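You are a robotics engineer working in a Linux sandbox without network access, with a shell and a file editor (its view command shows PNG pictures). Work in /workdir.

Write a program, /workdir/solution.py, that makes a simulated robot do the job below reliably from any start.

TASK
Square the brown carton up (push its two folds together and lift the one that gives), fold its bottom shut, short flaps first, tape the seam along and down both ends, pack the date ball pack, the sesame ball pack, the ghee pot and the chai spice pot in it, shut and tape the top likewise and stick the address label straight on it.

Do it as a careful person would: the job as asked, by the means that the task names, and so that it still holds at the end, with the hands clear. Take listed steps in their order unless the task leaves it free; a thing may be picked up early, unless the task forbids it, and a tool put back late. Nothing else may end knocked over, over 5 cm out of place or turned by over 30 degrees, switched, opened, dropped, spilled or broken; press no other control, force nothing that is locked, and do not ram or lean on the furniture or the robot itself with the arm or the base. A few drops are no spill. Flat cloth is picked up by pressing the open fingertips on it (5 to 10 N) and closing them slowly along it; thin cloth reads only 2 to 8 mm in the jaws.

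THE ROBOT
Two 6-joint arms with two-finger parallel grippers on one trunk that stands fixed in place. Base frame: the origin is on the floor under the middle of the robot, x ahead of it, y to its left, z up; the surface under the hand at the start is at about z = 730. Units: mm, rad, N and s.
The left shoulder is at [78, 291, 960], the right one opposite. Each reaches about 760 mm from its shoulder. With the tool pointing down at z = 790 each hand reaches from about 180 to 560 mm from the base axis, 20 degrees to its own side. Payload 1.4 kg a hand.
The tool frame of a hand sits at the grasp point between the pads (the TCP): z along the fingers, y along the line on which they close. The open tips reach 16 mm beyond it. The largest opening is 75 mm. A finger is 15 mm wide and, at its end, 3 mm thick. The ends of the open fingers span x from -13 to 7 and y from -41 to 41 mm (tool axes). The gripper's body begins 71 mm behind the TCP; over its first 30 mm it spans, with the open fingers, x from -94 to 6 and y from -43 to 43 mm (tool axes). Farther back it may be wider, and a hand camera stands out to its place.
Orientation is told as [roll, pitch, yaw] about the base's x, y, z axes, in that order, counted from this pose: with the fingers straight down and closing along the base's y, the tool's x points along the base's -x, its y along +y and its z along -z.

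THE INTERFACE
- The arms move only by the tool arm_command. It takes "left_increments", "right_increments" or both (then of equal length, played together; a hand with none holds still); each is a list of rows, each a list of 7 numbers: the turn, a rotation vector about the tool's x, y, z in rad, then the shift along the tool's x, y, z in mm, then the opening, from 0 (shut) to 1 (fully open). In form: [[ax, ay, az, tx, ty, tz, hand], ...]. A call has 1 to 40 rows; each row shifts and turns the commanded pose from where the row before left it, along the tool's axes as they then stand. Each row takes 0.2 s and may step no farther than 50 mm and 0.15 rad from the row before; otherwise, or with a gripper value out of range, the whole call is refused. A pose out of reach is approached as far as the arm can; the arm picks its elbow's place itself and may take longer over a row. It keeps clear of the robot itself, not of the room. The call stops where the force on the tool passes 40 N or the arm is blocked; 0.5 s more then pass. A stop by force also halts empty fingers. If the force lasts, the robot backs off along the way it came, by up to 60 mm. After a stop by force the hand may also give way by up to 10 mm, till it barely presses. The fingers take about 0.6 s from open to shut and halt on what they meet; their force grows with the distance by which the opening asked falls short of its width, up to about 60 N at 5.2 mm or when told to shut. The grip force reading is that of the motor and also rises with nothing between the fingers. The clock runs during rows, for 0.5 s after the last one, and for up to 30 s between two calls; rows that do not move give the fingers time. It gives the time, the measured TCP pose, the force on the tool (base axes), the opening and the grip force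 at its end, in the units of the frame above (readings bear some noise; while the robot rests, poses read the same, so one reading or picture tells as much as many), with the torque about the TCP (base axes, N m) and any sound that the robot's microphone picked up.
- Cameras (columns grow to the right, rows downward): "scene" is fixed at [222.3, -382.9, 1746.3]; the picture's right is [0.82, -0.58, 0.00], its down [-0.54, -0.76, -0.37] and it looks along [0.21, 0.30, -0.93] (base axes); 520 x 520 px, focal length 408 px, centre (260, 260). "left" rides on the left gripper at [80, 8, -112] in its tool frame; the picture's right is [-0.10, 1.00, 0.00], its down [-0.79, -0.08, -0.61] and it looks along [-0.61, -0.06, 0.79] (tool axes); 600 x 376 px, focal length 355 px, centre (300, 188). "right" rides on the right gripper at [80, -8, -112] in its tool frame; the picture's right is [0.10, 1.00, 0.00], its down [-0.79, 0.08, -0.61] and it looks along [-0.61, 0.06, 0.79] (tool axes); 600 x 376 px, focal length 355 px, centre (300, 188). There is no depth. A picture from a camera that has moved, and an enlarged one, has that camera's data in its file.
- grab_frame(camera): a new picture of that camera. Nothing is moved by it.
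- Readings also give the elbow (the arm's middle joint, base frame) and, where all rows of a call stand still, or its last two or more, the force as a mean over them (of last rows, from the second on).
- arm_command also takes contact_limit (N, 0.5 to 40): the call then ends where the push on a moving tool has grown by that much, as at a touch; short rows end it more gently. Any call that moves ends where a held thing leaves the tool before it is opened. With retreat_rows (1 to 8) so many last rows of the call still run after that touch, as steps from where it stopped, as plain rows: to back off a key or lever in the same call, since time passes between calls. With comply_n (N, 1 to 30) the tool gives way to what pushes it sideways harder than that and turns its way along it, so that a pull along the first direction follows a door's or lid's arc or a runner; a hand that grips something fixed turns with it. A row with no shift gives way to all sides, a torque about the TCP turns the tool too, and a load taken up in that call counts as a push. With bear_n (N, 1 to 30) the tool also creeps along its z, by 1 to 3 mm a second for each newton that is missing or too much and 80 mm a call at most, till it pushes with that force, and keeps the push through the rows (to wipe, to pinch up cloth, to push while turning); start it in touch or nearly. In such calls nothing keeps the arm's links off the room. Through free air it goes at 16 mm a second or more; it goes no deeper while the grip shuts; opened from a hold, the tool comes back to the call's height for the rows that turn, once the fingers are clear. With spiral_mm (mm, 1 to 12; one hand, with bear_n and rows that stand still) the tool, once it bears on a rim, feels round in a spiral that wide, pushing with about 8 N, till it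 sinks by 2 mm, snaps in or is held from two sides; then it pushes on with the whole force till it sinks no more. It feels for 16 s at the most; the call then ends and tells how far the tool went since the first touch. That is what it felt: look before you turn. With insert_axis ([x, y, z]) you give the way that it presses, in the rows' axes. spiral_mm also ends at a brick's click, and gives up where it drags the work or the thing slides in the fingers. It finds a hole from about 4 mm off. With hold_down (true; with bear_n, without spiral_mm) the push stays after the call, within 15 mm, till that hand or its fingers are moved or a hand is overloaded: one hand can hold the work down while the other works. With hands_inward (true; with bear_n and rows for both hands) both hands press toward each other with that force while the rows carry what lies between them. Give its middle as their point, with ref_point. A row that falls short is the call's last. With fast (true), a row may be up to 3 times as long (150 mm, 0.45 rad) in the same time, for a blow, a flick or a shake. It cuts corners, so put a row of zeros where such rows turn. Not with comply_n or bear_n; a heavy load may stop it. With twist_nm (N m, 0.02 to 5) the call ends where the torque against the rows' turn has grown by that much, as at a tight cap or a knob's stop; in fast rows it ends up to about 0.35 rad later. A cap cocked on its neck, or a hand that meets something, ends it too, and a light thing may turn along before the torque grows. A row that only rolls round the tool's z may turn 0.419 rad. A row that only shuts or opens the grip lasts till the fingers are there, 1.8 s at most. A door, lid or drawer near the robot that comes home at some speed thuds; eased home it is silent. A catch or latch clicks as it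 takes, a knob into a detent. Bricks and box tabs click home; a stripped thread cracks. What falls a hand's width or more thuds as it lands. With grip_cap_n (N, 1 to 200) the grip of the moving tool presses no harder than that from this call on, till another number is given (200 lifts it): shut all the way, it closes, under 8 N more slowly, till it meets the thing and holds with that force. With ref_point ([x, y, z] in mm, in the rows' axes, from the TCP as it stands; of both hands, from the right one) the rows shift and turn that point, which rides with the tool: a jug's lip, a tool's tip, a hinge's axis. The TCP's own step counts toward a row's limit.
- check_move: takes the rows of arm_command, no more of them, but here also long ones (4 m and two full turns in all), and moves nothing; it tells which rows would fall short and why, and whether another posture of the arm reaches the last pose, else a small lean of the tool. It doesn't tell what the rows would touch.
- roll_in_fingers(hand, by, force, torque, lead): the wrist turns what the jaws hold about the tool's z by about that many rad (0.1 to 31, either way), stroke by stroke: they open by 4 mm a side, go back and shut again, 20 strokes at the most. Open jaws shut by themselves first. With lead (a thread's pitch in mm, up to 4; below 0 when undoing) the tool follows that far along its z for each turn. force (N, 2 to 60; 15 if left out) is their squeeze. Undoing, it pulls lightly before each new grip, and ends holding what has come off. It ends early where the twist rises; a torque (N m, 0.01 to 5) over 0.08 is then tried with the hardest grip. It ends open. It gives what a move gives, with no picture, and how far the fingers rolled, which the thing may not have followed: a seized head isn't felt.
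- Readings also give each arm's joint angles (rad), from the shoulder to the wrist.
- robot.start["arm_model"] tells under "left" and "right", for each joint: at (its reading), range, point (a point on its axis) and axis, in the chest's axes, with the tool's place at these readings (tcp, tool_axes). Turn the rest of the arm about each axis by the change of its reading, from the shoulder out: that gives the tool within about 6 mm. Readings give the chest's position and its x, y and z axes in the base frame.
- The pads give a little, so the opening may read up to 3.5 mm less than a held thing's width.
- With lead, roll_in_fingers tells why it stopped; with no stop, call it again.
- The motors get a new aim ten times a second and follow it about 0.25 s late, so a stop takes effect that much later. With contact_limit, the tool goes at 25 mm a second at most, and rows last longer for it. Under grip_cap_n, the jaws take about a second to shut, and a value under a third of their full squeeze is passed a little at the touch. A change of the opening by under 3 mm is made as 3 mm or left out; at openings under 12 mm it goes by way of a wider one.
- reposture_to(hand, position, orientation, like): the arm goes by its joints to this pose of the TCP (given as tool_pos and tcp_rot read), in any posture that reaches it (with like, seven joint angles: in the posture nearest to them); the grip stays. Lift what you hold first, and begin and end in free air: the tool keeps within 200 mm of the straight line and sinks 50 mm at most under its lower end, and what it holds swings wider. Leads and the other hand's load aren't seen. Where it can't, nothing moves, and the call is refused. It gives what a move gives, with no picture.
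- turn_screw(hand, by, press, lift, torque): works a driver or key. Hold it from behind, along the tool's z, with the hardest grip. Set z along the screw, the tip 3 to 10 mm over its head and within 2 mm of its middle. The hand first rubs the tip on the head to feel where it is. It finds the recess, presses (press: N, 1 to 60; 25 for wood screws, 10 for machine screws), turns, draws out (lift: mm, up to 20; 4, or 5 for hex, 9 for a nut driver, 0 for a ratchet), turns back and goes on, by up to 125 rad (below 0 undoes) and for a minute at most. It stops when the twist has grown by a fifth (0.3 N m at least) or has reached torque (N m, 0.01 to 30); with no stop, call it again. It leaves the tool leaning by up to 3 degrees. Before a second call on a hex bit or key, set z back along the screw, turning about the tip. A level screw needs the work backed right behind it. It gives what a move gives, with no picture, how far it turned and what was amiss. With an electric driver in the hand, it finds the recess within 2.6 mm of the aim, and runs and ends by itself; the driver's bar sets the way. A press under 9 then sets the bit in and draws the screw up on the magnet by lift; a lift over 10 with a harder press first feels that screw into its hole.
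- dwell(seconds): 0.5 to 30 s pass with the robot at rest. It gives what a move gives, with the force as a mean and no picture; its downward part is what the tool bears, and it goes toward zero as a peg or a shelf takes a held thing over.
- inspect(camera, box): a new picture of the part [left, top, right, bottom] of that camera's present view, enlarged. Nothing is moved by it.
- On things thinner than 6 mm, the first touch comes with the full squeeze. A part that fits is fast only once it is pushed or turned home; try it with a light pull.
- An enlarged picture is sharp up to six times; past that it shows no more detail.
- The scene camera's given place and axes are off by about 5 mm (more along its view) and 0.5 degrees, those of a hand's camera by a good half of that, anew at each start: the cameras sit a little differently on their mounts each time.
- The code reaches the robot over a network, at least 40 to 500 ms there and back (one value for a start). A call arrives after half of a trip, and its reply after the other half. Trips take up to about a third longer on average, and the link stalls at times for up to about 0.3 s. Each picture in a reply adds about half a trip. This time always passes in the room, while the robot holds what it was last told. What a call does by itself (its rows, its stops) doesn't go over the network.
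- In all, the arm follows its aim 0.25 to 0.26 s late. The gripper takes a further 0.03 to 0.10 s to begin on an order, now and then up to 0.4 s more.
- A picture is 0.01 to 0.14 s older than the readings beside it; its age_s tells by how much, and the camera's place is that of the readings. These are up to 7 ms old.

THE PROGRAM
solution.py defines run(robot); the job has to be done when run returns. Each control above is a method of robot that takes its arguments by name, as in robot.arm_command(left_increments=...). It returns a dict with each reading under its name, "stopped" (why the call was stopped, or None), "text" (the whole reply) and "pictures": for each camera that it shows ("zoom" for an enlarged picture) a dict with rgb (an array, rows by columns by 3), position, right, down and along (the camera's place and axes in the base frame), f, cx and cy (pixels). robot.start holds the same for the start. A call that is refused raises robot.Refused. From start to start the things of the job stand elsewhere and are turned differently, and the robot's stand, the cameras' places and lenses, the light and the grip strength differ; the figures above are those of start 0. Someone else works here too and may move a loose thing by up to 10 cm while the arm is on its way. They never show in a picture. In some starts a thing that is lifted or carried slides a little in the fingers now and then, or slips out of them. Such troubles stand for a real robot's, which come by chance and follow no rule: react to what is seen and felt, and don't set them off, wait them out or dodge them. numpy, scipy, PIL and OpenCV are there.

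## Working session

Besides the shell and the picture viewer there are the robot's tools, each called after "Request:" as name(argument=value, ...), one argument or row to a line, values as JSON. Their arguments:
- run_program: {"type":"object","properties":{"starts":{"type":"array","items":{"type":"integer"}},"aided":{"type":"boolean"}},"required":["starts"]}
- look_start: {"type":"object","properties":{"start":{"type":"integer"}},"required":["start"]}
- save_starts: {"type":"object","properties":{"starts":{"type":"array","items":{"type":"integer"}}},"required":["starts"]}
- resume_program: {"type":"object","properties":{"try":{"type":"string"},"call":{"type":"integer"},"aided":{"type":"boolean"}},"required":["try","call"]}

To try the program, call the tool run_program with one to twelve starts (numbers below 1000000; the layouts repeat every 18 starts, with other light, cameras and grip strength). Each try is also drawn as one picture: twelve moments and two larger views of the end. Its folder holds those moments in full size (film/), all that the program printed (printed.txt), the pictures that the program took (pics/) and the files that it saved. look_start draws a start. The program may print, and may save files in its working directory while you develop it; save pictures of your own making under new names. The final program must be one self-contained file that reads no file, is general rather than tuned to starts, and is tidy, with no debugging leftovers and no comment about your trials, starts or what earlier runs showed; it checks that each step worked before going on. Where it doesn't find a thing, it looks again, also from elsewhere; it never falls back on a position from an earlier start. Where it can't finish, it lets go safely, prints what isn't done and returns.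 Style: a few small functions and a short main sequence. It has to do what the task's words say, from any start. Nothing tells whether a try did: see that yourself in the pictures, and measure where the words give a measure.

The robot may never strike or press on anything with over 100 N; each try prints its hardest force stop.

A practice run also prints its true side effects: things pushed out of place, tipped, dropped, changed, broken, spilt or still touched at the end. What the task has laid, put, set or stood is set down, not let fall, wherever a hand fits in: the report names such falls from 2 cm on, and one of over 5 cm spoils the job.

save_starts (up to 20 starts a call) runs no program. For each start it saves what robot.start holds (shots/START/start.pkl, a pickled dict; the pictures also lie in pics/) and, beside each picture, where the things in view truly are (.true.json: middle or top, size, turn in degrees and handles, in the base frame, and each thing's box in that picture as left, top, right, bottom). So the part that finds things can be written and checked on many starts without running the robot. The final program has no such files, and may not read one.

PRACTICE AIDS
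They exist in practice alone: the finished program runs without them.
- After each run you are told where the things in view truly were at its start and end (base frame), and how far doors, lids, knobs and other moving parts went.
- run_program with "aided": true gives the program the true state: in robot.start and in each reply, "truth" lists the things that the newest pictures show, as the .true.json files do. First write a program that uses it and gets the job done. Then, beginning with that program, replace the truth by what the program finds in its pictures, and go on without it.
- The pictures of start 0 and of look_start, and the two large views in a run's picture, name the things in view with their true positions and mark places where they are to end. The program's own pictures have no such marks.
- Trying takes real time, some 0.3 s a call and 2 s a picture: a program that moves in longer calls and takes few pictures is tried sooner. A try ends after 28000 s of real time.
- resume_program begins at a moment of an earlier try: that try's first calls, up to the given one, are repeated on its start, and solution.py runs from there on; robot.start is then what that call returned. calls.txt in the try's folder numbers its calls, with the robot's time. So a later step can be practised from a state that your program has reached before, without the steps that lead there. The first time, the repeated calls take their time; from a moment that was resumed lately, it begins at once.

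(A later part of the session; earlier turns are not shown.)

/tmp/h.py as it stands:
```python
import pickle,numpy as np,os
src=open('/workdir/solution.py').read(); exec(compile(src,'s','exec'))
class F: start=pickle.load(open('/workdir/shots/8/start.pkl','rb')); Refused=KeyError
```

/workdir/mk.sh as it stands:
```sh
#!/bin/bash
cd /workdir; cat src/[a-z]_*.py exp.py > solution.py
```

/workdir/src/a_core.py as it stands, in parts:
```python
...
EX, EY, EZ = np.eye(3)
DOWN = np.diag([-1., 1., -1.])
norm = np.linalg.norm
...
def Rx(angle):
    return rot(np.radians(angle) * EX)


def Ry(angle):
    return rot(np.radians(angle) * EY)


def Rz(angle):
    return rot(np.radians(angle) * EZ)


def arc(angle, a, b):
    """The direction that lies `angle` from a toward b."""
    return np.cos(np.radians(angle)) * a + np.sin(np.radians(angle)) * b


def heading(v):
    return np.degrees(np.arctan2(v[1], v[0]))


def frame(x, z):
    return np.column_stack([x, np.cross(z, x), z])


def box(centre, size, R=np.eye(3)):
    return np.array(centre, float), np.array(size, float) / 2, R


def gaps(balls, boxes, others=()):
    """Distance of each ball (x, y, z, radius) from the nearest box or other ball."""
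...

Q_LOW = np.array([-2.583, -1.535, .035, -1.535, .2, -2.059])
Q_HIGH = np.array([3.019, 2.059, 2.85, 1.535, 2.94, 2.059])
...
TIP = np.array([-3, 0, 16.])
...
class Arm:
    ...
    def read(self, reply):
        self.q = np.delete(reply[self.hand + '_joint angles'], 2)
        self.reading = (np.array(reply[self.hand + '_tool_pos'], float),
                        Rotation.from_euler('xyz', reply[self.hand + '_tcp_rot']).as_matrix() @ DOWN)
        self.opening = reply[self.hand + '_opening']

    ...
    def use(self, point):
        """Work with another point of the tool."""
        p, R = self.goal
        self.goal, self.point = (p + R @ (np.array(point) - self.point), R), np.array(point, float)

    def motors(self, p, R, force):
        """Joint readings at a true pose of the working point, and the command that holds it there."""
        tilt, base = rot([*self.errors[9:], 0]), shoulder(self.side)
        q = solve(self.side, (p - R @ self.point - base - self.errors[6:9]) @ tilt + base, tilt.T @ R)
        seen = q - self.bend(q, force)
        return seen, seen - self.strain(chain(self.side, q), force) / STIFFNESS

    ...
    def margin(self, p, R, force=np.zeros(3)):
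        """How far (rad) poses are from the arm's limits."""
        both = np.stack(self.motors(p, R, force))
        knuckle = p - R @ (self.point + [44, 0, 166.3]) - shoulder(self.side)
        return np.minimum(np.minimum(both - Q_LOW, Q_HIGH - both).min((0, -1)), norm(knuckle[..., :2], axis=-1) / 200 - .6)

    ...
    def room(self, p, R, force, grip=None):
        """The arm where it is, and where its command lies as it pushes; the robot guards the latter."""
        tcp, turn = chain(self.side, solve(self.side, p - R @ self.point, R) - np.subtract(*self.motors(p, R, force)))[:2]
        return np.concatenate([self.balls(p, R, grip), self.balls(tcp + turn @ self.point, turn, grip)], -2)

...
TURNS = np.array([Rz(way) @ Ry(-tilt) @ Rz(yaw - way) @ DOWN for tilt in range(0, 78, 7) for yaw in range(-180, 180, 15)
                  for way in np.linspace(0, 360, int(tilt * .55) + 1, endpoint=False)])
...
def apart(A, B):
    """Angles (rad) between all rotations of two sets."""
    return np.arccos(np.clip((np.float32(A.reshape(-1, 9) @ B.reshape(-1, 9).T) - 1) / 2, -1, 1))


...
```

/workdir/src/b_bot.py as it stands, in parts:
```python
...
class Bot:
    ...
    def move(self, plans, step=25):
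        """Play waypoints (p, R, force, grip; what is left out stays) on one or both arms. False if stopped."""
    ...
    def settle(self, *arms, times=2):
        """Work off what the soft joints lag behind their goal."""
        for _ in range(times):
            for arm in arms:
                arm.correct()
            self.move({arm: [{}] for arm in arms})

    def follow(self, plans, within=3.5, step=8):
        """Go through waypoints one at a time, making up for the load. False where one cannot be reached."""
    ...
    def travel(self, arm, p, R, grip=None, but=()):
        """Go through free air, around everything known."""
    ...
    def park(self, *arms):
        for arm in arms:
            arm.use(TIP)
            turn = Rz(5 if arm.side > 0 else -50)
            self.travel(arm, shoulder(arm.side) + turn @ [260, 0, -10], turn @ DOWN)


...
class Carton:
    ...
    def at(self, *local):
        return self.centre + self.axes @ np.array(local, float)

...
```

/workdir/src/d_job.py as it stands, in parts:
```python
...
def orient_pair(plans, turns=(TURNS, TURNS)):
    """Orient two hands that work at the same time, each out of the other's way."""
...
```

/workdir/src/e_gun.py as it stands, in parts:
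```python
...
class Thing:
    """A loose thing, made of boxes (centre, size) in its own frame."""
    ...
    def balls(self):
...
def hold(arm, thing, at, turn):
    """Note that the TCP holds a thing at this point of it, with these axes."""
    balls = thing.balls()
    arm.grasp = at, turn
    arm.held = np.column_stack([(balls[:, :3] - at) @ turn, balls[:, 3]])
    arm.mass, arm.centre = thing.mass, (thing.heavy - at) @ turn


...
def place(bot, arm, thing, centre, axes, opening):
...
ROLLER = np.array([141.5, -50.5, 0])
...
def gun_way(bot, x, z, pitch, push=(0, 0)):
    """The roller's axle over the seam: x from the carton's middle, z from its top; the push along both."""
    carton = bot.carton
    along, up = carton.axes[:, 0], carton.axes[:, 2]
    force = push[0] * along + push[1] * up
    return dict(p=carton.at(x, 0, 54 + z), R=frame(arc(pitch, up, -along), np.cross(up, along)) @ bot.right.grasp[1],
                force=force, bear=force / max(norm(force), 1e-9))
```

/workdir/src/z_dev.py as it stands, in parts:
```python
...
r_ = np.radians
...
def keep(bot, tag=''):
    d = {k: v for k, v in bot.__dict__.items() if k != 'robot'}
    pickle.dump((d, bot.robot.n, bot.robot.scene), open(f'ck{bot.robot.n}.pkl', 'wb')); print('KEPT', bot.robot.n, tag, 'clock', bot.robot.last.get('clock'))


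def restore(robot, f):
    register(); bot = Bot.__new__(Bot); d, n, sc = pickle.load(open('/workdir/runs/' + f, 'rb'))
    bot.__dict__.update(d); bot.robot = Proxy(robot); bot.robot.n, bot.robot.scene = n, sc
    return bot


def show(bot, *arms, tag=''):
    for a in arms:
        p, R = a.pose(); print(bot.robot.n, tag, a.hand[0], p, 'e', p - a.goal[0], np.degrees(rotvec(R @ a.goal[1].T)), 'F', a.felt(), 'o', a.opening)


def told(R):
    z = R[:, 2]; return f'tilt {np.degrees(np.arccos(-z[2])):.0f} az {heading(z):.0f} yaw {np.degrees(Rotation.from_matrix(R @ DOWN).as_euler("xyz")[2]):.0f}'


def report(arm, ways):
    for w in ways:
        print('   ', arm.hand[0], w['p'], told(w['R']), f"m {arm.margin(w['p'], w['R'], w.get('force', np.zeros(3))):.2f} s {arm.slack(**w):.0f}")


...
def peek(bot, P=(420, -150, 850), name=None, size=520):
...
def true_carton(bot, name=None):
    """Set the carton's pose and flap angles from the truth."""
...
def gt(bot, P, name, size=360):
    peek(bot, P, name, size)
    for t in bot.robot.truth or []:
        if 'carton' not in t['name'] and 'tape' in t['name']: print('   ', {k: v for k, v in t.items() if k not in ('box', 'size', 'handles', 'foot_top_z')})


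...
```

Request:
resume_program(
  try="047_start8",
  call=254,
)

```text
start 8: the program ran to its end; ended at 477 s after 45 calls; force stops 0; side effects: post gun is still touched; picture: runs/049_start8/film.png
truly, at the start (base frame, mm): brown carton middle [397.0, -88.0, 732.0], turned -104.0 degrees; date ball pack middle [422.0, 142.0, 761.0], turned -153.0 degrees; brown carton inside top [354.0, -77.0, 808.0], turned -104.0 degrees; sesame ball pack middle [383.0, 217.0, 761.0], turned -153.0 degrees; ghee pot middle [380.0, 322.0, 763.0], turned -153.0 degrees; chai spice pot middle [300.0, 281.0, 761.0], turned -153.0 degrees; address label middle [612.0, 22.0, 805.0], turned -66.0 degrees; order board middle [376.0, 231.0, 736.0], turned -153.0 degrees; brown carton front bottom flap middle [311.0, -66.0, 732.0], turned to 0.0 degrees (shut 90.0, open 0.0); brown carton left bottom flap middle [323.0, -33.0, 738.0], turned to 0.0 degrees (shut 90.0, open 0.0); brown carton left wall middle [405.0, -54.0, 738.0], turned to 2.0 degrees (shut 90.0, open 0.0); brown carton back bottom flap middle [273.0, -211.0, 741.0], turned to 0.0 degrees (shut 90.0, open 0.0); brown carton back wall middle [360.0, -233.0, 741.0], turned to 178.0 degrees (shut 90.0, open 0.0); brown carton left top flap middle [488.0, -75.0, 738.0], turned to 0.0 degrees (shut 90.0, open 0.0); brown carton front top flap middle [483.0, -110.0, 732.0], turned to 0.0 degrees (shut 90.0, open 0.0); brown carton back top flap middle [446.0, -255.0, 741.0], turned to 0.0 degrees (shut 90.0, open 0.0)
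truly, at the end (base frame, mm): brown carton middle [360.0, -155.0, 856.0], turned -76.0 degrees; date ball pack middle [422.0, 142.0, 761.0], turned -153.0 degrees; brown carton inside top [434.0, -137.0, 901.0], turned -76.0 degrees; sesame ball pack middle [383.0, 217.0, 761.0], turned -153.0 degrees; ghee pot middle [380.0, 322.0, 763.0], turned -153.0 degrees; chai spice pot middle [300.0, 281.0, 761.0], turned -153.0 degrees; address label middle [612.0, 22.0, 805.0], turned -66.0 degrees; red tape gun middle [405.0, -55.0, 1071.0], turned -78.0 degrees; brown carton left bottom flap middle [416.0, -68.0, 903.0], turned to 89.9 degrees (shut 90.0, open 0.0); brown carton front bottom flap middle [397.0, -146.0, 907.0], turned to 90.2 degrees (shut 90.0, open 0.0); brown carton back bottom flap middle [473.0, -133.0, 907.0], turned to 90.2 degrees (shut 90.0, open 0.0); order board middle [376.0, 231.0, 736.0], turned -153.0 degrees; brown carton left wall middle [409.0, -31.0, 856.0], turned to 87.6 degrees (shut 90.0, open 0.0); brown carton right bottom flap middle [454.0, -211.0, 902.0], turned to 91.8 degrees (shut 90.0, open 0.0); brown carton back wall middle [510.0, -124.0, 856.0], turned to 92.4 degrees (shut 90.0, open 0.0); brown carton right wall middle [461.0, -248.0, 856.0], turned to 87.6 degrees (shut 90.0, open 0.0)
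truly, parts that move: brown carton front bottom flap turns from 90 (shut) to 0 (open) degrees: 0 at the start, 0 to 90.3 on the way, 90.2 at the end; brown carton left bottom flap turns from 90 (shut) to 0 (open) degrees: 0 at the start, 0 to 90.4 on the way, 89.9 at the end; brown carton left wall turns from 90 (shut) to 0 (open) degrees: 2 at the start, 2 to 87.6 on the way, 87.6 at the end; brown carton back bottom flap turns from 90 (shut) to 0 (open) degrees: 0 at the start, 0 to 90.4 on the way, 90.2 at the end; brown carton back wall turns from 90 (shut) to 0 (open) degrees: 178 at the start, 92.4 to 178 on the way, 92.4 at the end; brown carton left top flap turns from 90 (shut) to 0 (open) degrees: 0 at the start, 0 to 1 on the way, 1 at the end; brown carton front top flap turns from 90 (shut) to 0 (open) degrees: 0 at the start, 0 to 1.8 on the way, 1.5 at the end; brown carton back top flap turns from 90 (shut) to 0 (open) degrees: 0 at the start, 0 to 0 on the way, 0 at the end
261 r loc [-20.   -1.9  11.3] F [0.1 1.7 0.3]
262 r loc [-19.7  -0.4  42.6] F [ 0.1  0.5 -0.2]
263 r loc [-21.9   0.5  54.6] F [0.2 1.  0.1]
264 r loc [-21.   -1.6  72. ] F [ 0.2  1.  -0.2]
265 r loc [-21.1   1.2  84.6] F [ 0.2  0.8 -0.2]
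  !! 266 heard: snap
266 r loc [-20.2   0.2  98.8] F [0.2 1.  0. ]
267 r loc [-20.2  -0.7 119. ] F [0.2 1.5 0.3]
268 r loc [-21.2   0.9 149.9] F [0.1 1.2 0. ]
  T 269 a0 
270 r loc [-22.6   1.1  16.9] F [-0.   0.6  0.3]
271 r loc [-22.3   0.4  11.7] F [-0.1  0.6 -1.7]
  !! 272 heard: rip
272 r loc [-23.3  -0.8  11.5] F [-0.1  0.8 -5.1]
  !! 273 heard: rip
276 r loc [-0.4  0.3 10.7] F [ 1.2  1.6 -3.5]
  !! 277 heard: rip
277 r loc [19.5 -1.1 11.6] F [ 1.2  2.1 -3.6]
  !! 278 heard: rip
281 r loc [25.3  9.3 11.3] F [ 0.2  2.1 -3.1]
285 r loc [39.8  9.9 11. ] F [ 1.   0.8 -4.4]
  !! 286 heard: rip
289 r loc [47.7 12.4 11.5] F [ 0.4  1.8 -3.2]
  !! 292 heard: rip
292 r loc [61.9 14.4 12.2] F [ 0.9  0.8 -4.7]
295 r loc [67.4 19.2 12. ] F [ 0.8  1.9 -3.5]
  !! 296 heard: rip
298 r loc [87.9 21.  11.4] F [ 0.3 -0.2 -4.8]
  T 299 a1
```

```bash
cd /workdir
cat >> src/d_job.py <<'E'


def pinch_ways(bot, arm, stops):
    """A fingertip on an end wall, on the axis that the carton swings about."""
    ways = []
    for middle, along, force, off in stops:
        out = arm.side * along
        ways.append(dict(p=middle + (116 + off) * out, force=-force * out, grip=0, bear=out * (force > 0),
                         boxes=bot.boxes('carton') + [box(middle, (228, 290, 290), frame(along, EZ))]))
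    return ways
E
cat > exp.py <<'E'
def run(robot):
    bot = restore(robot, '047_start8/ck277.pkl'); l, r = bot.arms; c = bot.carton; gun = bot.gun
    bot.move({r: [gun_way(bot, 170, -30, 145), gun_way(bot, 200, 30, 150), gun_way(bot, 150, 100, 160)]})
    bot.park(l)
    place(bot, r, gun, gun.centre, gun.axes, 55); gt(bot, gun.centre, 'gun'); bot.park(r)
    true_carton(bot, 'c0'); keep(bot)
    t = c.axes[:, 0]; M = c.at(0, -22, -36)
    stops = [(M, t, 0, 25), (M, t, 0, 5), (M, t, 4, 0)] + [(M + h * EZ, t, 4, 0) for h in (15, 30, 45, 60, 75)]
    for a in bot.arms: a.use(TIP)
    plans = {a: pinch_ways(bot, a, stops) for a in bot.arms}
    orient_pair(plans)
    for a, w in plans.items(): report(a, [w[0], w[-1]]); bot.travel(a, w[0]['p'], w[0]['R'], 0)
    bot.settle(l, r)
    for i in range(1, len(stops)):
        bot.follow({a: [w[i]] for a, w in plans.items()}); show(bot, l, r)
        if i > 1: peek(bot, c.centre, f'p{i}')
        if i == 2: keep(bot)
    keep(bot)
E
./mk.sh; python3 dry.py | tail -8
```

```text
KEPT 287  clock 27
    l [425.2   2.5 820.5] tilt 77 az -75 yaw 11 m 0.36 s 10
    l [430.7 -21.9 895.4] tilt 77 az -75 yaw 11 m 0.49 s 9
    r [ 486.7 -272.7  819.7] tilt 56 az 81 yaw 15 m 0.43 s 33
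    r [ 481.3 -248.3  894.8] tilt 56 az 81 yaw 15 m 0.37 s 8
KEPT 293  clock 41
KEPT 298  clock 46
dry time 4.8 sim 46.400000000000006
```

Request:
resume_program(
  try="047_start8",
  call=277,
  aided=true,
)

```text
start 8: the program ran to its end; ended at 513 s after 33 calls; force stops 0; side effects: post carton right is still touched; post carton left is still touched; picture: runs/050_start8/film.png
truly, at the start (base frame, mm): brown carton middle [397.0, -88.0, 732.0], turned -104.0 degrees; date ball pack middle [422.0, 142.0, 761.0], turned -153.0 degrees; brown carton inside top [354.0, -77.0, 808.0], turned -104.0 degrees; sesame ball pack middle [383.0, 217.0, 761.0], turned -153.0 degrees; ghee pot middle [380.0, 322.0, 763.0], turned -153.0 degrees; chai spice pot middle [300.0, 281.0, 761.0], turned -153.0 degrees; address label middle [612.0, 22.0, 805.0], turned -66.0 degrees; order board middle [376.0, 231.0, 736.0], turned -153.0 degrees; brown carton front bottom flap middle [311.0, -66.0, 732.0], turned to 0.0 degrees (shut 90.0, open 0.0); brown carton left bottom flap middle [323.0, -33.0, 738.0], turned to 0.0 degrees (shut 90.0, open 0.0); brown carton left wall middle [405.0, -54.0, 738.0], turned to 2.0 degrees (shut 90.0, open 0.0); brown carton back bottom flap middle [273.0, -211.0, 741.0], turned to 0.0 degrees (shut 90.0, open 0.0); brown carton back wall middle [360.0, -233.0, 741.0], turned to 178.0 degrees (shut 90.0, open 0.0); brown carton left top flap middle [488.0, -75.0, 738.0], turned to 0.0 degrees (shut 90.0, open 0.0); brown carton front top flap middle [483.0, -110.0, 732.0], turned to 0.0 degrees (shut 90.0, open 0.0); brown carton back top flap middle [446.0, -255.0, 741.0], turned to 0.0 degrees (shut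 90.0, open 0.0)
truly, at the end (base frame, mm): brown carton middle [495.0, -113.0, 786.0], turned -77.0 degrees; date ball pack middle [422.0, 142.0, 761.0], turned -153.0 degrees; sesame ball pack middle [383.0, 217.0, 761.0], turned -153.0 degrees; ghee pot middle [380.0, 322.0, 763.0], turned -153.0 degrees; chai spice pot middle [300.0, 281.0, 761.0], turned -153.0 degrees; address label middle [612.0, 22.0, 805.0], turned -66.0 degrees; brown carton left wall middle [427.0, -18.0, 851.0], turned to 87.6 degrees (shut 90.0, open 0.0); brown carton right wall middle [478.0, -236.0, 847.0], turned to 87.6 degrees (shut 90.0, open 0.0); brown carton left top flap middle [495.0, -4.0, 900.0], turned to 1.0 degrees (shut 90.0, open 0.0); brown carton right top flap middle [546.0, -221.0, 896.0], turned to -0.0 degrees (shut 90.0, open 0.0); brown carton left bottom flap middle [399.0, -64.0, 822.0], turned to 89.9 degrees (shut 90.0, open 0.0); brown carton back wall middle [411.0, -141.0, 912.0], turned to 92.4 degrees (shut 90.0, open 0.0); brown carton back top flap middle [482.0, -126.0, 962.0], turned to 0.6 degrees (shut 90.0, open 0.0); brown carton back bottom flap middle [392.0, -145.0, 851.0], turned to 90.2 degrees (shut 90.0, open 0.0); brown carton front bottom flap middle [433.0, -127.0, 788.0], turned to 90.2 degrees (shut 90.0, open 0.0); brown carton front top flap middle [565.0, -97.0, 838.0], turned to 1.3 degrees (shut 90.0, open 0.0)
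truly, parts that move: brown carton front bottom flap turns from 90 (shut) to 0 (open) degrees: 0 at the start, 0 to 90.3 on the way, 90.2 at the end; brown carton left bottom flap turns from 90 (shut) to 0 (open) degrees: 0 at the start, 0 to 90.4 on the way, 89.9 at the end; brown carton left wall turns from 90 (shut) to 0 (open) degrees: 2 at the start, 2 to 87.6 on the way, 87.6 at the end; brown carton back bottom flap turns from 90 (shut) to 0 (open) degrees: 0 at the start, 0 to 90.4 on the way, 90.2 at the end; brown carton back wall turns from 90 (shut) to 0 (open) degrees: 178 at the start, 92.4 to 178 on the way, 92.4 at the end; brown carton left top flap turns from 90 (shut) to 0 (open) degrees: 0 at the start, 0 to 1 on the way, 1 at the end; brown carton front top flap turns from 90 (shut) to 0 (open) degrees: 0 at the start, 0 to 1.8 on the way, 1.3 at the end; brown carton back top flap turns from 90 (shut) to 0 (open) degrees: 0 at the start, 0 to 0.6 on the way, 0.6 at the end
  !! 278 heard: snap
286 down r [ 320.6 -578.2  756.5] e [ 0.6 -1.3  1.5] [ 0.1 -0.4 -0.5] F [-0.8  0.2  0. ] o 21.8
  T 289 gun C[360, -155, 856] y-76 t90 fB90 fT1 lB90 lT1 lW88 rB92 rW88
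    {'name': 'red tape gun', 'centre': [339.0, -528.0, 759.0], 'yaw': 43.0, 'tilt': 0}
  T 291 c0 C[360, -155, 856] y-76 t90 bB90 fB90 fT1 lB90 lT1 lW88 rB92 rW88
   carton moved [ 0.4  0.9 -0.3] [0.1 0.3 0.5] res 5.5
KEPT 291  clock 483.4
    l [424.2   3.3 820.3] tilt 77 az -75 yaw 11 m 0.35 s 10
    l [429.9 -21.1 895.2] tilt 77 az -75 yaw 11 m 0.49 s 9
    r [ 488.  -271.4  819. ] tilt 56 az 81 yaw 15 m 0.43 s 33
    r [ 482.3 -247.   894.1] tilt 56 az 81 yaw 15 m 0.37 s 8
297  l [429.2 -16.8 820.6] e [ 0.4 -0.6  0.3] [-0.1 -0.1 -0. ] F [-0.  -0.1 -0.7] o 0.0
297  r [ 481.8 -252.3  817.5] e [-1.6 -0.4 -1.6] [ 0.2  0.6 -0.1] F [-0.1 -0.1  0.6] o 0.0
298  l [427.8 -22.2 821.6] e [-2.  -1.1  1.4] [-0.2 -0.  -0.3] F [ 0.9 -3.5 -0.9] o 0.0
298  r [ 480.6 -242.8  821.1] e [-1.7  4.3  2. ] [1.  0.3 0.1] F [-1.2  2.6  0.4] o 0.0
  T 299 p2 C[360, -150, 856] y-76 t90 bB90 bT1 bW92 fB90 fT1 lB90 lT1 lW88 rB92 rW88
KEPT 299  clock 503.9
301  l [430.2 -20.7 832. ] e [ 0.3  0.4 -3.2] [0.5 0.5 0.4] F [ 0.8 -3.1  0.3] o 0.0
301  r [ 481.7 -242.7  834.2] e [-0.6  4.4  0. ] [0.1 0.2 0.1] F [-1.1  2.4  0.6] o 0.0
  T 302 p3 C[359, -150, 856] y-75 t84 bB90 bT1 bW92 fB90 fT1 lB90 lT1 lW88 rB92 rW88
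303  l [430.6 -21.6 848.4] e [ 0.8 -0.5 -1.8] [ 0.2 -0.1  0.1] F [ 0.5 -2.4  0.5] o 0.0
303  r [ 481.8 -242.7  847.3] e [-0.6  4.3 -1.9] [ 0.1 -0.1  0.1] F [-1.4  2.1  0.9] o 0.0
  T 304 p4 C[359, -151, 853] y-75 t75 bB90 bT1 bW92 fB90 fT1 lB90 lT1 lW88 rB92 rW88
305  l [430.9 -21.  865.8] e [1.  0.  0.5] [ 0.1 -0.4  0.2] F [ 0.3 -2.6  0.5] o 0.0
305  r [ 481.6 -242.8  863.6] e [-0.7  4.2 -0.5] [ 0.1 -0.1  0.1] F [-1.5  2.1  0.8] o 0.0
  T 306 p5 C[366, -149, 831] y-75 t52 bB90 bT1 bW92 fB90 fT1 lB90 lT1 lW88 rB92 rW88
307  l [429.1 -21.5 881. ] e [-0.8 -0.5  0.7] [-0.1  0.  -0.2] F [ 0.4 -2.6  0.2] o 0.0
307  r [ 480.2 -243.8  879.4] e [-2.2  3.2  0.3] [-0.4  0.3 -0.2] F [-1.1  2.6  0.8] o 0.0
  T 308 p6 C[496, -114, 775] y-77 t36 bB90 bT1 bW92 fB90 fT1 lB90 lT1 lW88 rT-0 rW88
309  l [429.5 -21.  893.6] e [-0.4  0.  -1.6] [-0.1  0.1 -0.1] F [ 0.5 -2.7  0. ] o 0.0
309  r [ 480.3 -243.1  891.8] e [-2.1  3.9 -2.3] [-0.4  0.4 -0.1] F [-1.3  2.2  1.5] o 0.0
  T 310 p7 C[495, -113, 786] y-77 t35 bB90 bT1 bW92 fB90 fT1 lB90 lT1 lW88 rT-0 rW88
KEPT 310  clock 512.7
```

```bash
cd /workdir
cat > exp.py <<'E'
def run(robot):
    bot = restore(robot, '050_start8/ck310.pkl'); l, r = bot.arms; c = bot.carton
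    M0 = (l.goal[0] + r.goal[0]) / 2; S = np.array([425, -135, 0.]); t = Rz(130)[:, 0]; n = Rz(130)[:, 1]
    edge = S + 730 * EZ - 78 * n
    arcs = [edge + 100 * arc(a, EZ, n) + dz * EZ for a, dz in ((-27, 25), (-27, -1), (-13, -2), (0, -2), (14, -2), (28, -2))]
    top = np.r_[arcs[0][:2], 895]
    stops = [(M0 + k * (top - M0), Rz(104 + 26 * k)[:, 0], 4, 0) for k in (0, .25, .5, .75, 1)] + [(p, t, 4, 0) for p in arcs] + [(arcs[-1], t, 0, 0), (arcs[-1], t, 0, 30)]
    plans = {a: pinch_ways(bot, a, stops) for a in bot.arms}
    for a, w in plans.items():
        for x, st in zip(w, stops): x['cost'] = lambda R, R0=Rz(heading(st[1]) - 104) @ a.goal[1]: 20 * apart(R, R0[None])[:, 0]
    orient_pair(plans)
    for a, w in plans.items(): report(a, [w[0], w[4], w[-3]])
    for i in range(1, len(stops)):
        bot.follow({a: [w[i]] for a, w in plans.items()})
        if i in (4, 6, 8, 10): show(bot, l, r); peek(bot, c.centre, f'p{i}')
    c.centre, c.axes = S + 784 * EZ, Rz(130)
    c.angles = {k: 90. * (k[0] < 0) for k in c.angles}
    bot.park(l, r); true_carton(bot, 'up'); keep(bot)
E
./mk.sh; python3 dry.py | tail -8
```

```text
    l [428.  -21.5 894.7] tilt 77 az -75 yaw 11 m 0.49 s 9
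    l [445.   33.2 895. ] tilt 77 az -50 yaw 38 m 0.27 s 9
    l [374.2 -26.2 816.3] tilt 70 az -55 yaw 28 m 0.13 s 8
    r [ 484.2 -246.6  894.7] tilt 56 az 81 yaw 15 m 0.37 s 8
    r [ 594.1 -144.5  895. ] tilt 56 az 81 yaw 29 m 0.39 s 0
    r [ 523.4 -203.9  816.3] tilt 56 az 93 yaw 30 m 0.30 s 7
KEPT 324  clock 27
dry time 7.8 sim 27.200000000000003
```

Request:
resume_program(
  try="050_start8",
  call=310,
  aided=true,
)

```text
start 8: the program ran to its end; ended at 564 s after 33 calls; force stops 0; side effects: none; picture: runs/051_start8/film.png
truly, at the start (base frame, mm): brown carton middle [397.0, -88.0, 732.0], turned -104.0 degrees; date ball pack middle [422.0, 142.0, 761.0], turned -153.0 degrees; brown carton inside top [354.0, -77.0, 808.0], turned -104.0 degrees; sesame ball pack middle [383.0, 217.0, 761.0], turned -153.0 degrees; ghee pot middle [380.0, 322.0, 763.0], turned -153.0 degrees; chai spice pot middle [300.0, 281.0, 761.0], turned -153.0 degrees; address label middle [612.0, 22.0, 805.0], turned -66.0 degrees; order board middle [376.0, 231.0, 736.0], turned -153.0 degrees; brown carton front bottom flap middle [311.0, -66.0, 732.0], turned to 0.0 degrees (shut 90.0, open 0.0); brown carton left bottom flap middle [323.0, -33.0, 738.0], turned to 0.0 degrees (shut 90.0, open 0.0); brown carton left wall middle [405.0, -54.0, 738.0], turned to 2.0 degrees (shut 90.0, open 0.0); brown carton back bottom flap middle [273.0, -211.0, 741.0], turned to 0.0 degrees (shut 90.0, open 0.0); brown carton back wall middle [360.0, -233.0, 741.0], turned to 178.0 degrees (shut 90.0, open 0.0); brown carton left top flap middle [488.0, -75.0, 738.0], turned to 0.0 degrees (shut 90.0, open 0.0); brown carton front top flap middle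 [483.0, -110.0, 732.0], turned to 0.0 degrees (shut 90.0, open 0.0); brown carton back top flap middle [446.0, -255.0, 741.0], turned to 0.0 degrees (shut 90.0, open 0.0)
truly, at the end (base frame, mm): brown carton middle [501.0, -73.0, 782.0], turned -58.0 degrees; date ball pack middle [422.0, 142.0, 761.0], turned -153.0 degrees; brown carton inside top [436.0, -115.0, 738.0], turned -58.0 degrees; sesame ball pack middle [383.0, 217.0, 761.0], turned -153.0 degrees; ghee pot middle [380.0, 322.0, 763.0], turned -153.0 degrees; chai spice pot middle [300.0, 281.0, 761.0], turned -153.0 degrees; address label middle [612.0, 22.0, 805.0], turned -66.0 degrees; order board middle [376.0, 231.0, 736.0], turned -153.0 degrees; red tape gun middle [345.0, -521.0, 759.0], turned 43.0 degrees; brown carton left top flap middle [378.0, -24.0, 867.0], turned to 1.4 degrees (shut 90.0, open 0.0); brown carton back top flap middle [375.0, -161.0, 871.0], turned to 0.5 degrees (shut 90.0, open 0.0); brown carton left wall middle [378.0, -23.0, 782.0], turned to 87.6 degrees (shut 90.0, open 0.0); brown carton right top flap middle [498.0, -211.0, 867.0], turned to 0.2 degrees (shut 90.0, open 0.0); brown carton back wall middle [375.0, -161.0, 783.0], turned to 92.4 degrees (shut 90.0, open 0.0); brown carton right wall middle [498.0, -212.0, 782.0], turned to 87.6 degrees (shut 90.0, open 0.0); brown carton front top flap middle [500.0, -74.0, 871.0], turned to 1.2 degrees (shut 90.0, open 0.0)
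truly, parts that move: brown carton front bottom flap turns from 90 (shut) to 0 (open) degrees: 0 at the start, 0 to 90.3 on the way, 90.1 at the end; brown carton left bottom flap turns from 90 (shut) to 0 (open) degrees: 0 at the start, 0 to 90 on the way, 89.8 at the end; brown carton left wall turns from 90 (shut) to 0 (open) degrees: 2 at the start, 2 to 87.6 on the way, 87.6 at the end; brown carton back bottom flap turns from 90 (shut) to 0 (open) degrees: 0 at the start, 0 to 90.3 on the way, 89.9 at the end; brown carton back wall turns from 90 (shut) to 0 (open) degrees: 178 at the start, 92.4 to 178 on the way, 92.4 at the end; brown carton left top flap turns from 90 (shut) to 0 (open) degrees: 0 at the start, 0 to 1.4 on the way, 1.4 at the end; brown carton front top flap turns from 90 (shut) to 0 (open) degrees: 0 at the start, 0 to 1.4 on the way, 1.2 at the end; brown carton back top flap turns from 90 (shut) to 0 (open) degrees: 0 at the start, 0 to 0.6 on the way, 0.5 at the end
    l [428.  -21.5 894.7] tilt 77 az -75 yaw 11 m 0.49 s 9
    l [445.   33.2 895. ] tilt 77 az -50 yaw 38 m 0.27 s 9
    l [374.2 -26.2 816.3] tilt 70 az -55 yaw 28 m 0.13 s 8
    r [ 484.2 -246.6  894.7] tilt 56 az 81 yaw 15 m 0.37 s 8
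    r [ 594.1 -144.5  895. ] tilt 56 az 81 yaw 29 m 0.39 s 0
    r [ 523.4 -203.9  816.3] tilt 56 az 93 yaw 30 m 0.30 s 7
318  l [443.8  32.4 897.1] e [-1.2 -0.8  2.1] [-0.2 -0.1 -0.5] F [ 5.1 -4.2 -1.5] o 0.0
318  r [ 592.4 -143.5  892.5] e [-1.7  1.1 -2.5] [ 0.2  0.4 -0.1] F [-1.7  3.7 -1.4] o 0.0
  T 319 p4 C[534, -36, 786] y-55 t31 bB90 bT1 bW92 fB90 fT1 lB90 lT1 lW88 rB90 rT0 rW88
325  l [441.9  34.8 816.4] e [-3.1  1.6 -1.7] [ 0.1  0.1 -0.2] F [ 1.7 -2.2  0.1] o 0.0
325  r [ 592.7 -138.9  819.6] e [-1.4  5.6  1.5] [ 0.6 -0.7  0.3] F [-1.7  3.3 -0.5] o 0.0
  T 326 p6 C[558, -16, 782] y-53 t90 bB90 bT1 bW92 fB90 fT1 lB90 lT1 lW88 rB90 rT0 rW88
332  l [407.4   8.4 828.6] e [-2.8  4.4  0.6] [-0.1  0.1  0. ] F [ 4.8 -5.4 -0.6] o 0.0
332  r [ 561.7 -174.8  829. ] e [ 2.4 -1.1  1. ] [-0.3 -0.4 -0.2] F [-3.3  2.9  0.8] o 0.0
  T 333 p8 C[520, -50, 783] y-57 t90 bB90 bT1 bW92 fB90 fT1 lB90 lT1 lW88 rB90 rT0 rW88
336  l [371.9 -25.2 816.4] e [-2.3  1.   0.1] [ 0.4  0.1 -0.9] F [ 3.4 -5.1 -0.4] o 0.0
336  r [ 521.1 -201.   818.7] e [-2.3  2.9  2.4] [ 0.4 -0.4 -0.4] F [-2.3  2.2 -0.3] o 0.0
  T 337 p10 C[501, -73, 783] y-57 t90 bB90 bT0 bW92 fB90 fT1 lB90 lT1 lW88 rB90 rT0 rW88
  T 343 up C[501, -73, 782] y-58 t90 bT0 bW92 fT1 lB90 lT1 lW88 rT0 rW88
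   carton moved [13.1 17.8 -2.1] [ 0.1  0.1 -6.9] res 6.5
KEPT 343  clock 563.2
```

```bash
cd /workdir
cat > t2.py <<'E'
exec(open('/tmp/h.py').read())
bot=restore(F,'051_start8/ck343.pkl'); l,r=bot.arms; c=bot.carton
c.angles={k:90.*(k[0]<0) for k in c.angles}
pack=Thing('p',[((0,0,0),(135,42,38))],.09); pot=Thing('q',[((0,0,0),(46,46,42))],.07)
l.point=np.zeros(3)
def best(thing,grips,xs,y,z0,yaws,leans,g):
    out=[]
    for at,beta in grips:
        turn=Ry(-beta)@DOWN; hold(l,thing,at,turn); l.held=l.held[:0]
        S=[(x,yy,a,b,w) for x in xs for yy in y for a in leans for b in leans for w in yaws]
        A=np.array([c.axes@Rx(a)@Ry(b)@Rz(w) for x,yy,a,b,w in S]); P=np.array([c.at(x,yy,z0) for x,yy,a,b,w in S])+A@at; R=A@turn
        m=l.margin(P,R); s=gaps(l.balls(P,R,g/75),c.boxes()).min(-1); sc=np.minimum(s,(m-.05)*200); i=sc.argmax()
        out.append((round(sc[i]),beta,at[0],S[i],round(m[i],2)))
    return max(out)
for cen,yaw in (((425,-120),130),((425,-120),100),((400,-60),130),((420,-200),125),((330,-200),110),((400,-230),120)):
    c.centre=np.r_[cen,782.]; c.axes=Rz(yaw); print(cen,yaw, 'r',round(norm(c.centre[:2]-[60,300])))
    for y in (27,-27):
        print('  pack',best(pack,[(np.array([gx,0,20.]),b) for gx in (35,45,55) for b in range(10,45,5)],(10,16,22),(y,),-19,(175,180,185),(-8,-4,0,4,8),48))
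        print('  pot ',best(pot,[(np.array([0,0,21.]),b) for b in range(-20,40,10)],(-10,10,30,50),(y,),20,range(0,360,15),(-12,0,12),58))
E
time python3 t2.py
```

```text
(425, -120) 130 r 556
  pack (3, 30, np.float64(55.0), (16, 27, 4, -8, 180), np.float64(0.2))
  pot  (19, 10, np.float64(0.0), (-10, 27, 0, 12, 270), np.float64(0.49))
  pack (3, 30, np.float64(55.0), (16, -27, -8, -8, 180), np.float64(0.2))
  pot  (19, 10, np.float64(0.0), (10, -27, 0, 12, 90), np.float64(0.44))
(425, -120) 100 r 556
  pack (3, 30, np.float64(55.0), (16, 27, 4, -8, 180), np.float64(0.2))
  pot  (19, 10, np.float64(0.0), (-10, 27, 0, 0, 270), np.float64(0.15))
  pack (3, 30, np.float64(55.0), (16, -27, -8, -8, 180), np.float64(0.2))
  pot  (15, 0, np.float64(0.0), (10, -27, -12, 0, 165), np.float64(0.19))
(400, -60) 130 r 495
  pack (3, 30, np.float64(55.0), (16, 27, 8, -8, 180), np.float64(1.02))
  pot  (19, 10, np.float64(0.0), (-10, 27, 0, 0, 270), np.float64(0.38))
  pack (3, 30, np.float64(55.0), (16, -27, -8, -8, 180), np.float64(1.03))
  pot  (19, 10, np.float64(0.0), (-10, -27, 0, 0, 90), np.float64(0.35))
(420, -200) 125 r 616
  pack (3, 30, np.float64(55.0), (16, 27, 4, -8, 180), np.float64(0.2))
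  pot  (19, 10, np.float64(0.0), (-10, 27, 0, 12, 270), np.float64(0.2))
  pack (3, 30, np.float64(55.0), (16, -27, -8, -8, 180), np.float64(0.2))
  pot  (19, 10, np.float64(0.0), (-10, -27, 0, 12, 90), np.float64(0.2))
(330, -200) 110 r 568
  pack (3, 30, np.float64(55.0), (16, 27, 4, -8, 180), np.float64(0.2))
  pot  (19, 10, np.float64(0.0), (10, 27, 0, 12, 270), np.float64(0.63))
  pack (3, 30, np.float64(55.0), (16, -27, -8, -8, 180), np.float64(0.2))
  pot  (19, 10, np.float64(0.0), (-10, -27, 0, 12, 90), np.float64(0.3))
(400, -230) 120 r 630
  pack (3, 30, np.float64(55.0), (16, 27, 4, -8, 180), np.float64(0.2))
  pot  (19, 10, np.float64(0.0), (-10, 27, 0, 12, 270), np.float64(0.2))
  pack (3, 30, np.float64(55.0), (16, -27, -4, -8, 180), np.float64(0.2))
  pot  (19, 10, np.float64(0.0), (-10, -27, 0, 12, 90), np.float64(0.2))
real	0m6.471s
user	0m9.329s
sys	0m0.270s
```

```bash
cd /workdir && sed -i 's/Q_LOW = np.array(\[-2.583, -1.535, .035,/Q_LOW = np.array([-2.583, -1.535, .42,/' src/a_core.py && ./mk.sh && python3 t2.py | sed 's/np.float64//g'
cat > t3.py <<'E'
exec(open('/tmp/h.py').read())
bot=restore(F,'045_start8/ck225.pkl'); l,r=bot.arms; gun=bot.gun; l.grip=0
def roller(c,yaw,H,x,z,n,pitch,f=4):
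    t=Rz(yaw)[:,0]; return np.r_[c,H]+x*t+z*EZ, frame(arc(pitch,EZ,-t),np.cross(EZ,t))@r.grasp[1], -f*(n[0]*t+n[1]*EZ)
T=TURNS[TURNS[:,2,2]<-np.cos(np.radians(57))][::3]
for beta in (10,):
  hold(r,gun,np.array([-44,-16.5,-2]),Ry(-beta)@Rz(180)@DOWN); r.point=(ROLLER-r.grasp[0])@r.grasp[1]
  for yaw in (120,130,140):
    for c in ((340,-220),(400,-220),(450,-220),(340,-150),(400,-150),(450,-150),(380,-80),(440,-80)):
      line=f'b{beta} y{yaw} {c}'
      for H in (910,836):
        P=[roller(c,yaw,H,126,0,(1,0),124),roller(c,yaw,H,126,-45,(1,0),124)]
        m=min(r.margin(*p) for p in P); q=r.motors(*P[1])[1]; j=np.minimum(q-Q_LOW,Q_HIGH-q).argmin()
        m0=min(r.margin(*roller(c,yaw,H,-126,z,(-1,0),184)) for z in (0,-45))
        oth=np.vstack([r.room(*p) for p in P]); res=[]
        for x in (-60,-10,40):
          for y in (-60,60):
            p=np.r_[c,H]+Rz(yaw)@[x,y,0]; mm=l.margin(p,T,-12*EZ); Rs=T[mm>.05]
            if len(Rs):
                s=gaps(l.room(p,Rs,-12*EZ),(),oth).min(-1); res.append((s.max(),x,y,told(Rs[s.argmax()])))
        b=max(res) if res else (-99,0,0,'')
        line+=f' | m0 {m0:.2f} m {m:.2f} J{j+1} gap {b[0]:.0f} at {b[1]},{b[2]} {b[3][:7]}'
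      print(line)
E
OMP_NUM_THREADS=1 python3 t3.py
```

```text
(425, -120) 130 r 556
  pack (3, 30, (55.0), (10, 27, 8, -4, 180), (0.07))
  pot  (19, 10, (0.0), (-10, 27, 0, 12, 270), (0.39))
  pack (3, 30, (55.0), (10, -27, -8, -4, 180), (0.07))
  pot  (19, 10, (0.0), (10, -27, 0, 12, 90), (0.44))
(425, -120) 100 r 556
  pack (3, 30, (55.0), (10, 27, 4, -4, 180), (0.15))
  pot  (19, 10, (0.0), (-10, 27, 0, 12, 270), (0.48))
  pack (3, 30, (55.0), (10, -27, -8, -4, 180), (0.11))
  pot  (14, 30, (0.0), (50, -27, -12, -12, 180), (0.77))
(400, -60) 130 r 495
  pack (3, 30, (55.0), (16, 27, 8, -8, 180), (0.74))
  pot  (19, 10, (0.0), (-10, 27, 0, 0, 270), (0.38))
  pack (3, 30, (55.0), (16, -27, -8, -8, 180), (0.74))
  pot  (19, 10, (0.0), (-10, -27, 0, 0, 90), (0.35))
(420, -200) 125 r 616
  pack (-6, 40, (35.0), (16, 27, -4, 8, 185), (0.77))
  pot  (14, 20, (0.0), (50, 27, 12, 0, 180), (0.16))
  pack (-6, 40, (35.0), (16, -27, -8, 8, 175), (0.78))
  pot  (14, 20, (0.0), (50, -27, -12, 0, 180), (0.16))
(330, -200) 110 r 568
  pack (-3, 40, (55.0), (10, 27, 0, -8, 185), (0.34))
  pot  (19, 10, (0.0), (10, 27, 0, 12, 270), (0.51))
  pack (-3, 40, (55.0), (10, -27, -8, -8, 175), (0.28))
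  pot  (19, 10, (0.0), (10, -27, 0, 12, 90), (0.3))
(400, -230) 120 r 630
  pack (-6, 40, (35.0), (16, 27, -4, 8, 185), (0.66))
  pot  (14, 10, (0.0), (50, 27, 12, 12, 180), (0.12))
  pack (-6, 40, (35.0), (16, -27, -8, 8, 185), (0.66))
  pot  (14, 10, (0.0), (50, -27, -12, 12, 180), (0.16))
b10 y120 (340, -220) | m0 0.21 m -0.05 J5 gap 56 at 40,-60 tilt 56 | m0 0.21 m -0.05 J5 gap 58 at 40,-60 tilt 56
b10 y120 (400, -220) | m0 0.31 m 0.16 J5 gap 21 at 40,-60 tilt 56 | m0 0.31 m 0.16 J5 gap 31 at 40,-60 tilt 56
b10 y120 (450, -220) | m0 0.38 m 0.33 J5 gap 12 at -10,-60 tilt 56 | m0 0.37 m 0.30 J3 gap 7 at 40,-60 tilt 56
b10 y120 (340, -150) | m0 0.40 m -0.03 J5 gap 32 at -10,-60 tilt 56 | m0 0.17 m -0.03 J5 gap 29 at 40,-60 tilt 35
b10 y120 (400, -150) | m0 0.53 m 0.14 J5 gap 15 at 40,-60 tilt 49 | m0 0.37 m 0.14 J5 gap 28 at 40,-60 tilt 56
b10 y120 (450, -150) | m0 0.56 m 0.28 J5 gap 4 at 40,-60 tilt 56 | m0 0.56 m 0.27 J5 gap 1 at 40,-60 tilt 49
b10 y120 (380, -80) | m0 0.46 m 0.08 J5 gap 8 at 40,-60 tilt 49 | m0 0.25 m 0.08 J5 gap 23 at 40,-60 tilt 56
b10 y120 (440, -80) | m0 0.66 m 0.22 J5 gap -11 at 40,60 tilt 28 | m0 0.48 m 0.22 J5 gap 18 at 40,-60 tilt 56
b10 y130 (340, -220) | m0 0.11 m -0.02 J5 gap 97 at -10,-60 tilt 49 | m0 0.10 m -0.03 J5 gap 92 at -10,-60 tilt 49
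b10 y130 (400, -220) | m0 0.18 m 0.15 J3 gap 66 at -60,-60 tilt 56 | m0 0.18 m 0.03 J3 gap 66 at 40,-60 tilt 56
b10 y130 (450, -220) | m0 0.23 m 0.16 J3 gap 45 at -10,-60 tilt 56 | m0 0.23 m 0.05 J3 gap 42 at 40,-60 tilt 56
b10 y130 (340, -150) | m0 0.32 m 0.04 J5 gap 72 at -60,-60 tilt 56 | m0 0.32 m 0.03 J5 gap 64 at -10,-60 tilt 56
b10 y130 (400, -150) | m0 0.37 m 0.23 J5 gap 57 at 40,-60 tilt 56 | m0 0.37 m 0.23 J5 gap 59 at 40,-60 tilt 56
b10 y130 (450, -150) | m0 0.40 m 0.40 J5 gap 40 at 40,-60 tilt 56 | m0 0.40 m 0.30 J4 gap 45 at 40,-60 tilt 56
b10 y130 (380, -80) | m0 0.58 m 0.18 J5 gap 24 at 40,-60 tilt 56 | m0 0.41 m 0.17 J5 gap 34 at 40,-60 tilt 56
b10 y130 (440, -80) | m0 0.59 m 0.34 J5 gap 29 at 40,-60 tilt 56 | m0 0.58 m 0.34 J5 gap 28 at 40,-60 tilt 56
b10 y140 (340, -220) | m0 0.01 m -0.02 J5 gap 104 at -60,-60 tilt 56 | m0 0.01 m -0.11 J3 gap 121 at -60,-60 tilt 56
b10 y140 (400, -220) | m0 0.07 m -0.02 J3 gap 88 at -60,-60 tilt 56 | m0 0.06 m -0.20 J3 gap 98 at -10,-60 tilt 56
b10 y140 (450, -220) | m0 0.10 m -0.03 J3 gap 62 at -10,-60 tilt 56 | m0 0.10 m -0.19 J3 gap 72 at -10,-60 tilt 56
b10 y140 (340, -150) | m0 0.20 m 0.09 J5 gap 121 at -60,-60 tilt 56 | m0 0.19 m 0.09 J5 gap 117 at -60,-60 tilt 49
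b10 y140 (400, -150) | m0 0.23 m 0.19 J3 gap 103 at -10,-60 tilt 49 | m0 0.23 m 0.08 J3 gap 97 at -10,-60 tilt 49
b10 y140 (450, -150) | m0 0.26 m 0.19 J3 gap 87 at -10,-60 tilt 56 | m0 0.25 m 0.08 J3 gap 89 at -10,-60 tilt 56
b10 y140 (380, -80) | m0 0.42 m 0.28 J5 gap 71 at -10,-60 tilt 49 | m0 0.42 m 0.28 J5 gap 68 at -10,-60 tilt 56
b10 y140 (440, -80) | m0 0.42 m 0.45 J3 gap 64 at -10,-60 tilt 56 | m0 0.42 m 0.29 J4 gap 55 at 40,-60 tilt 56
```

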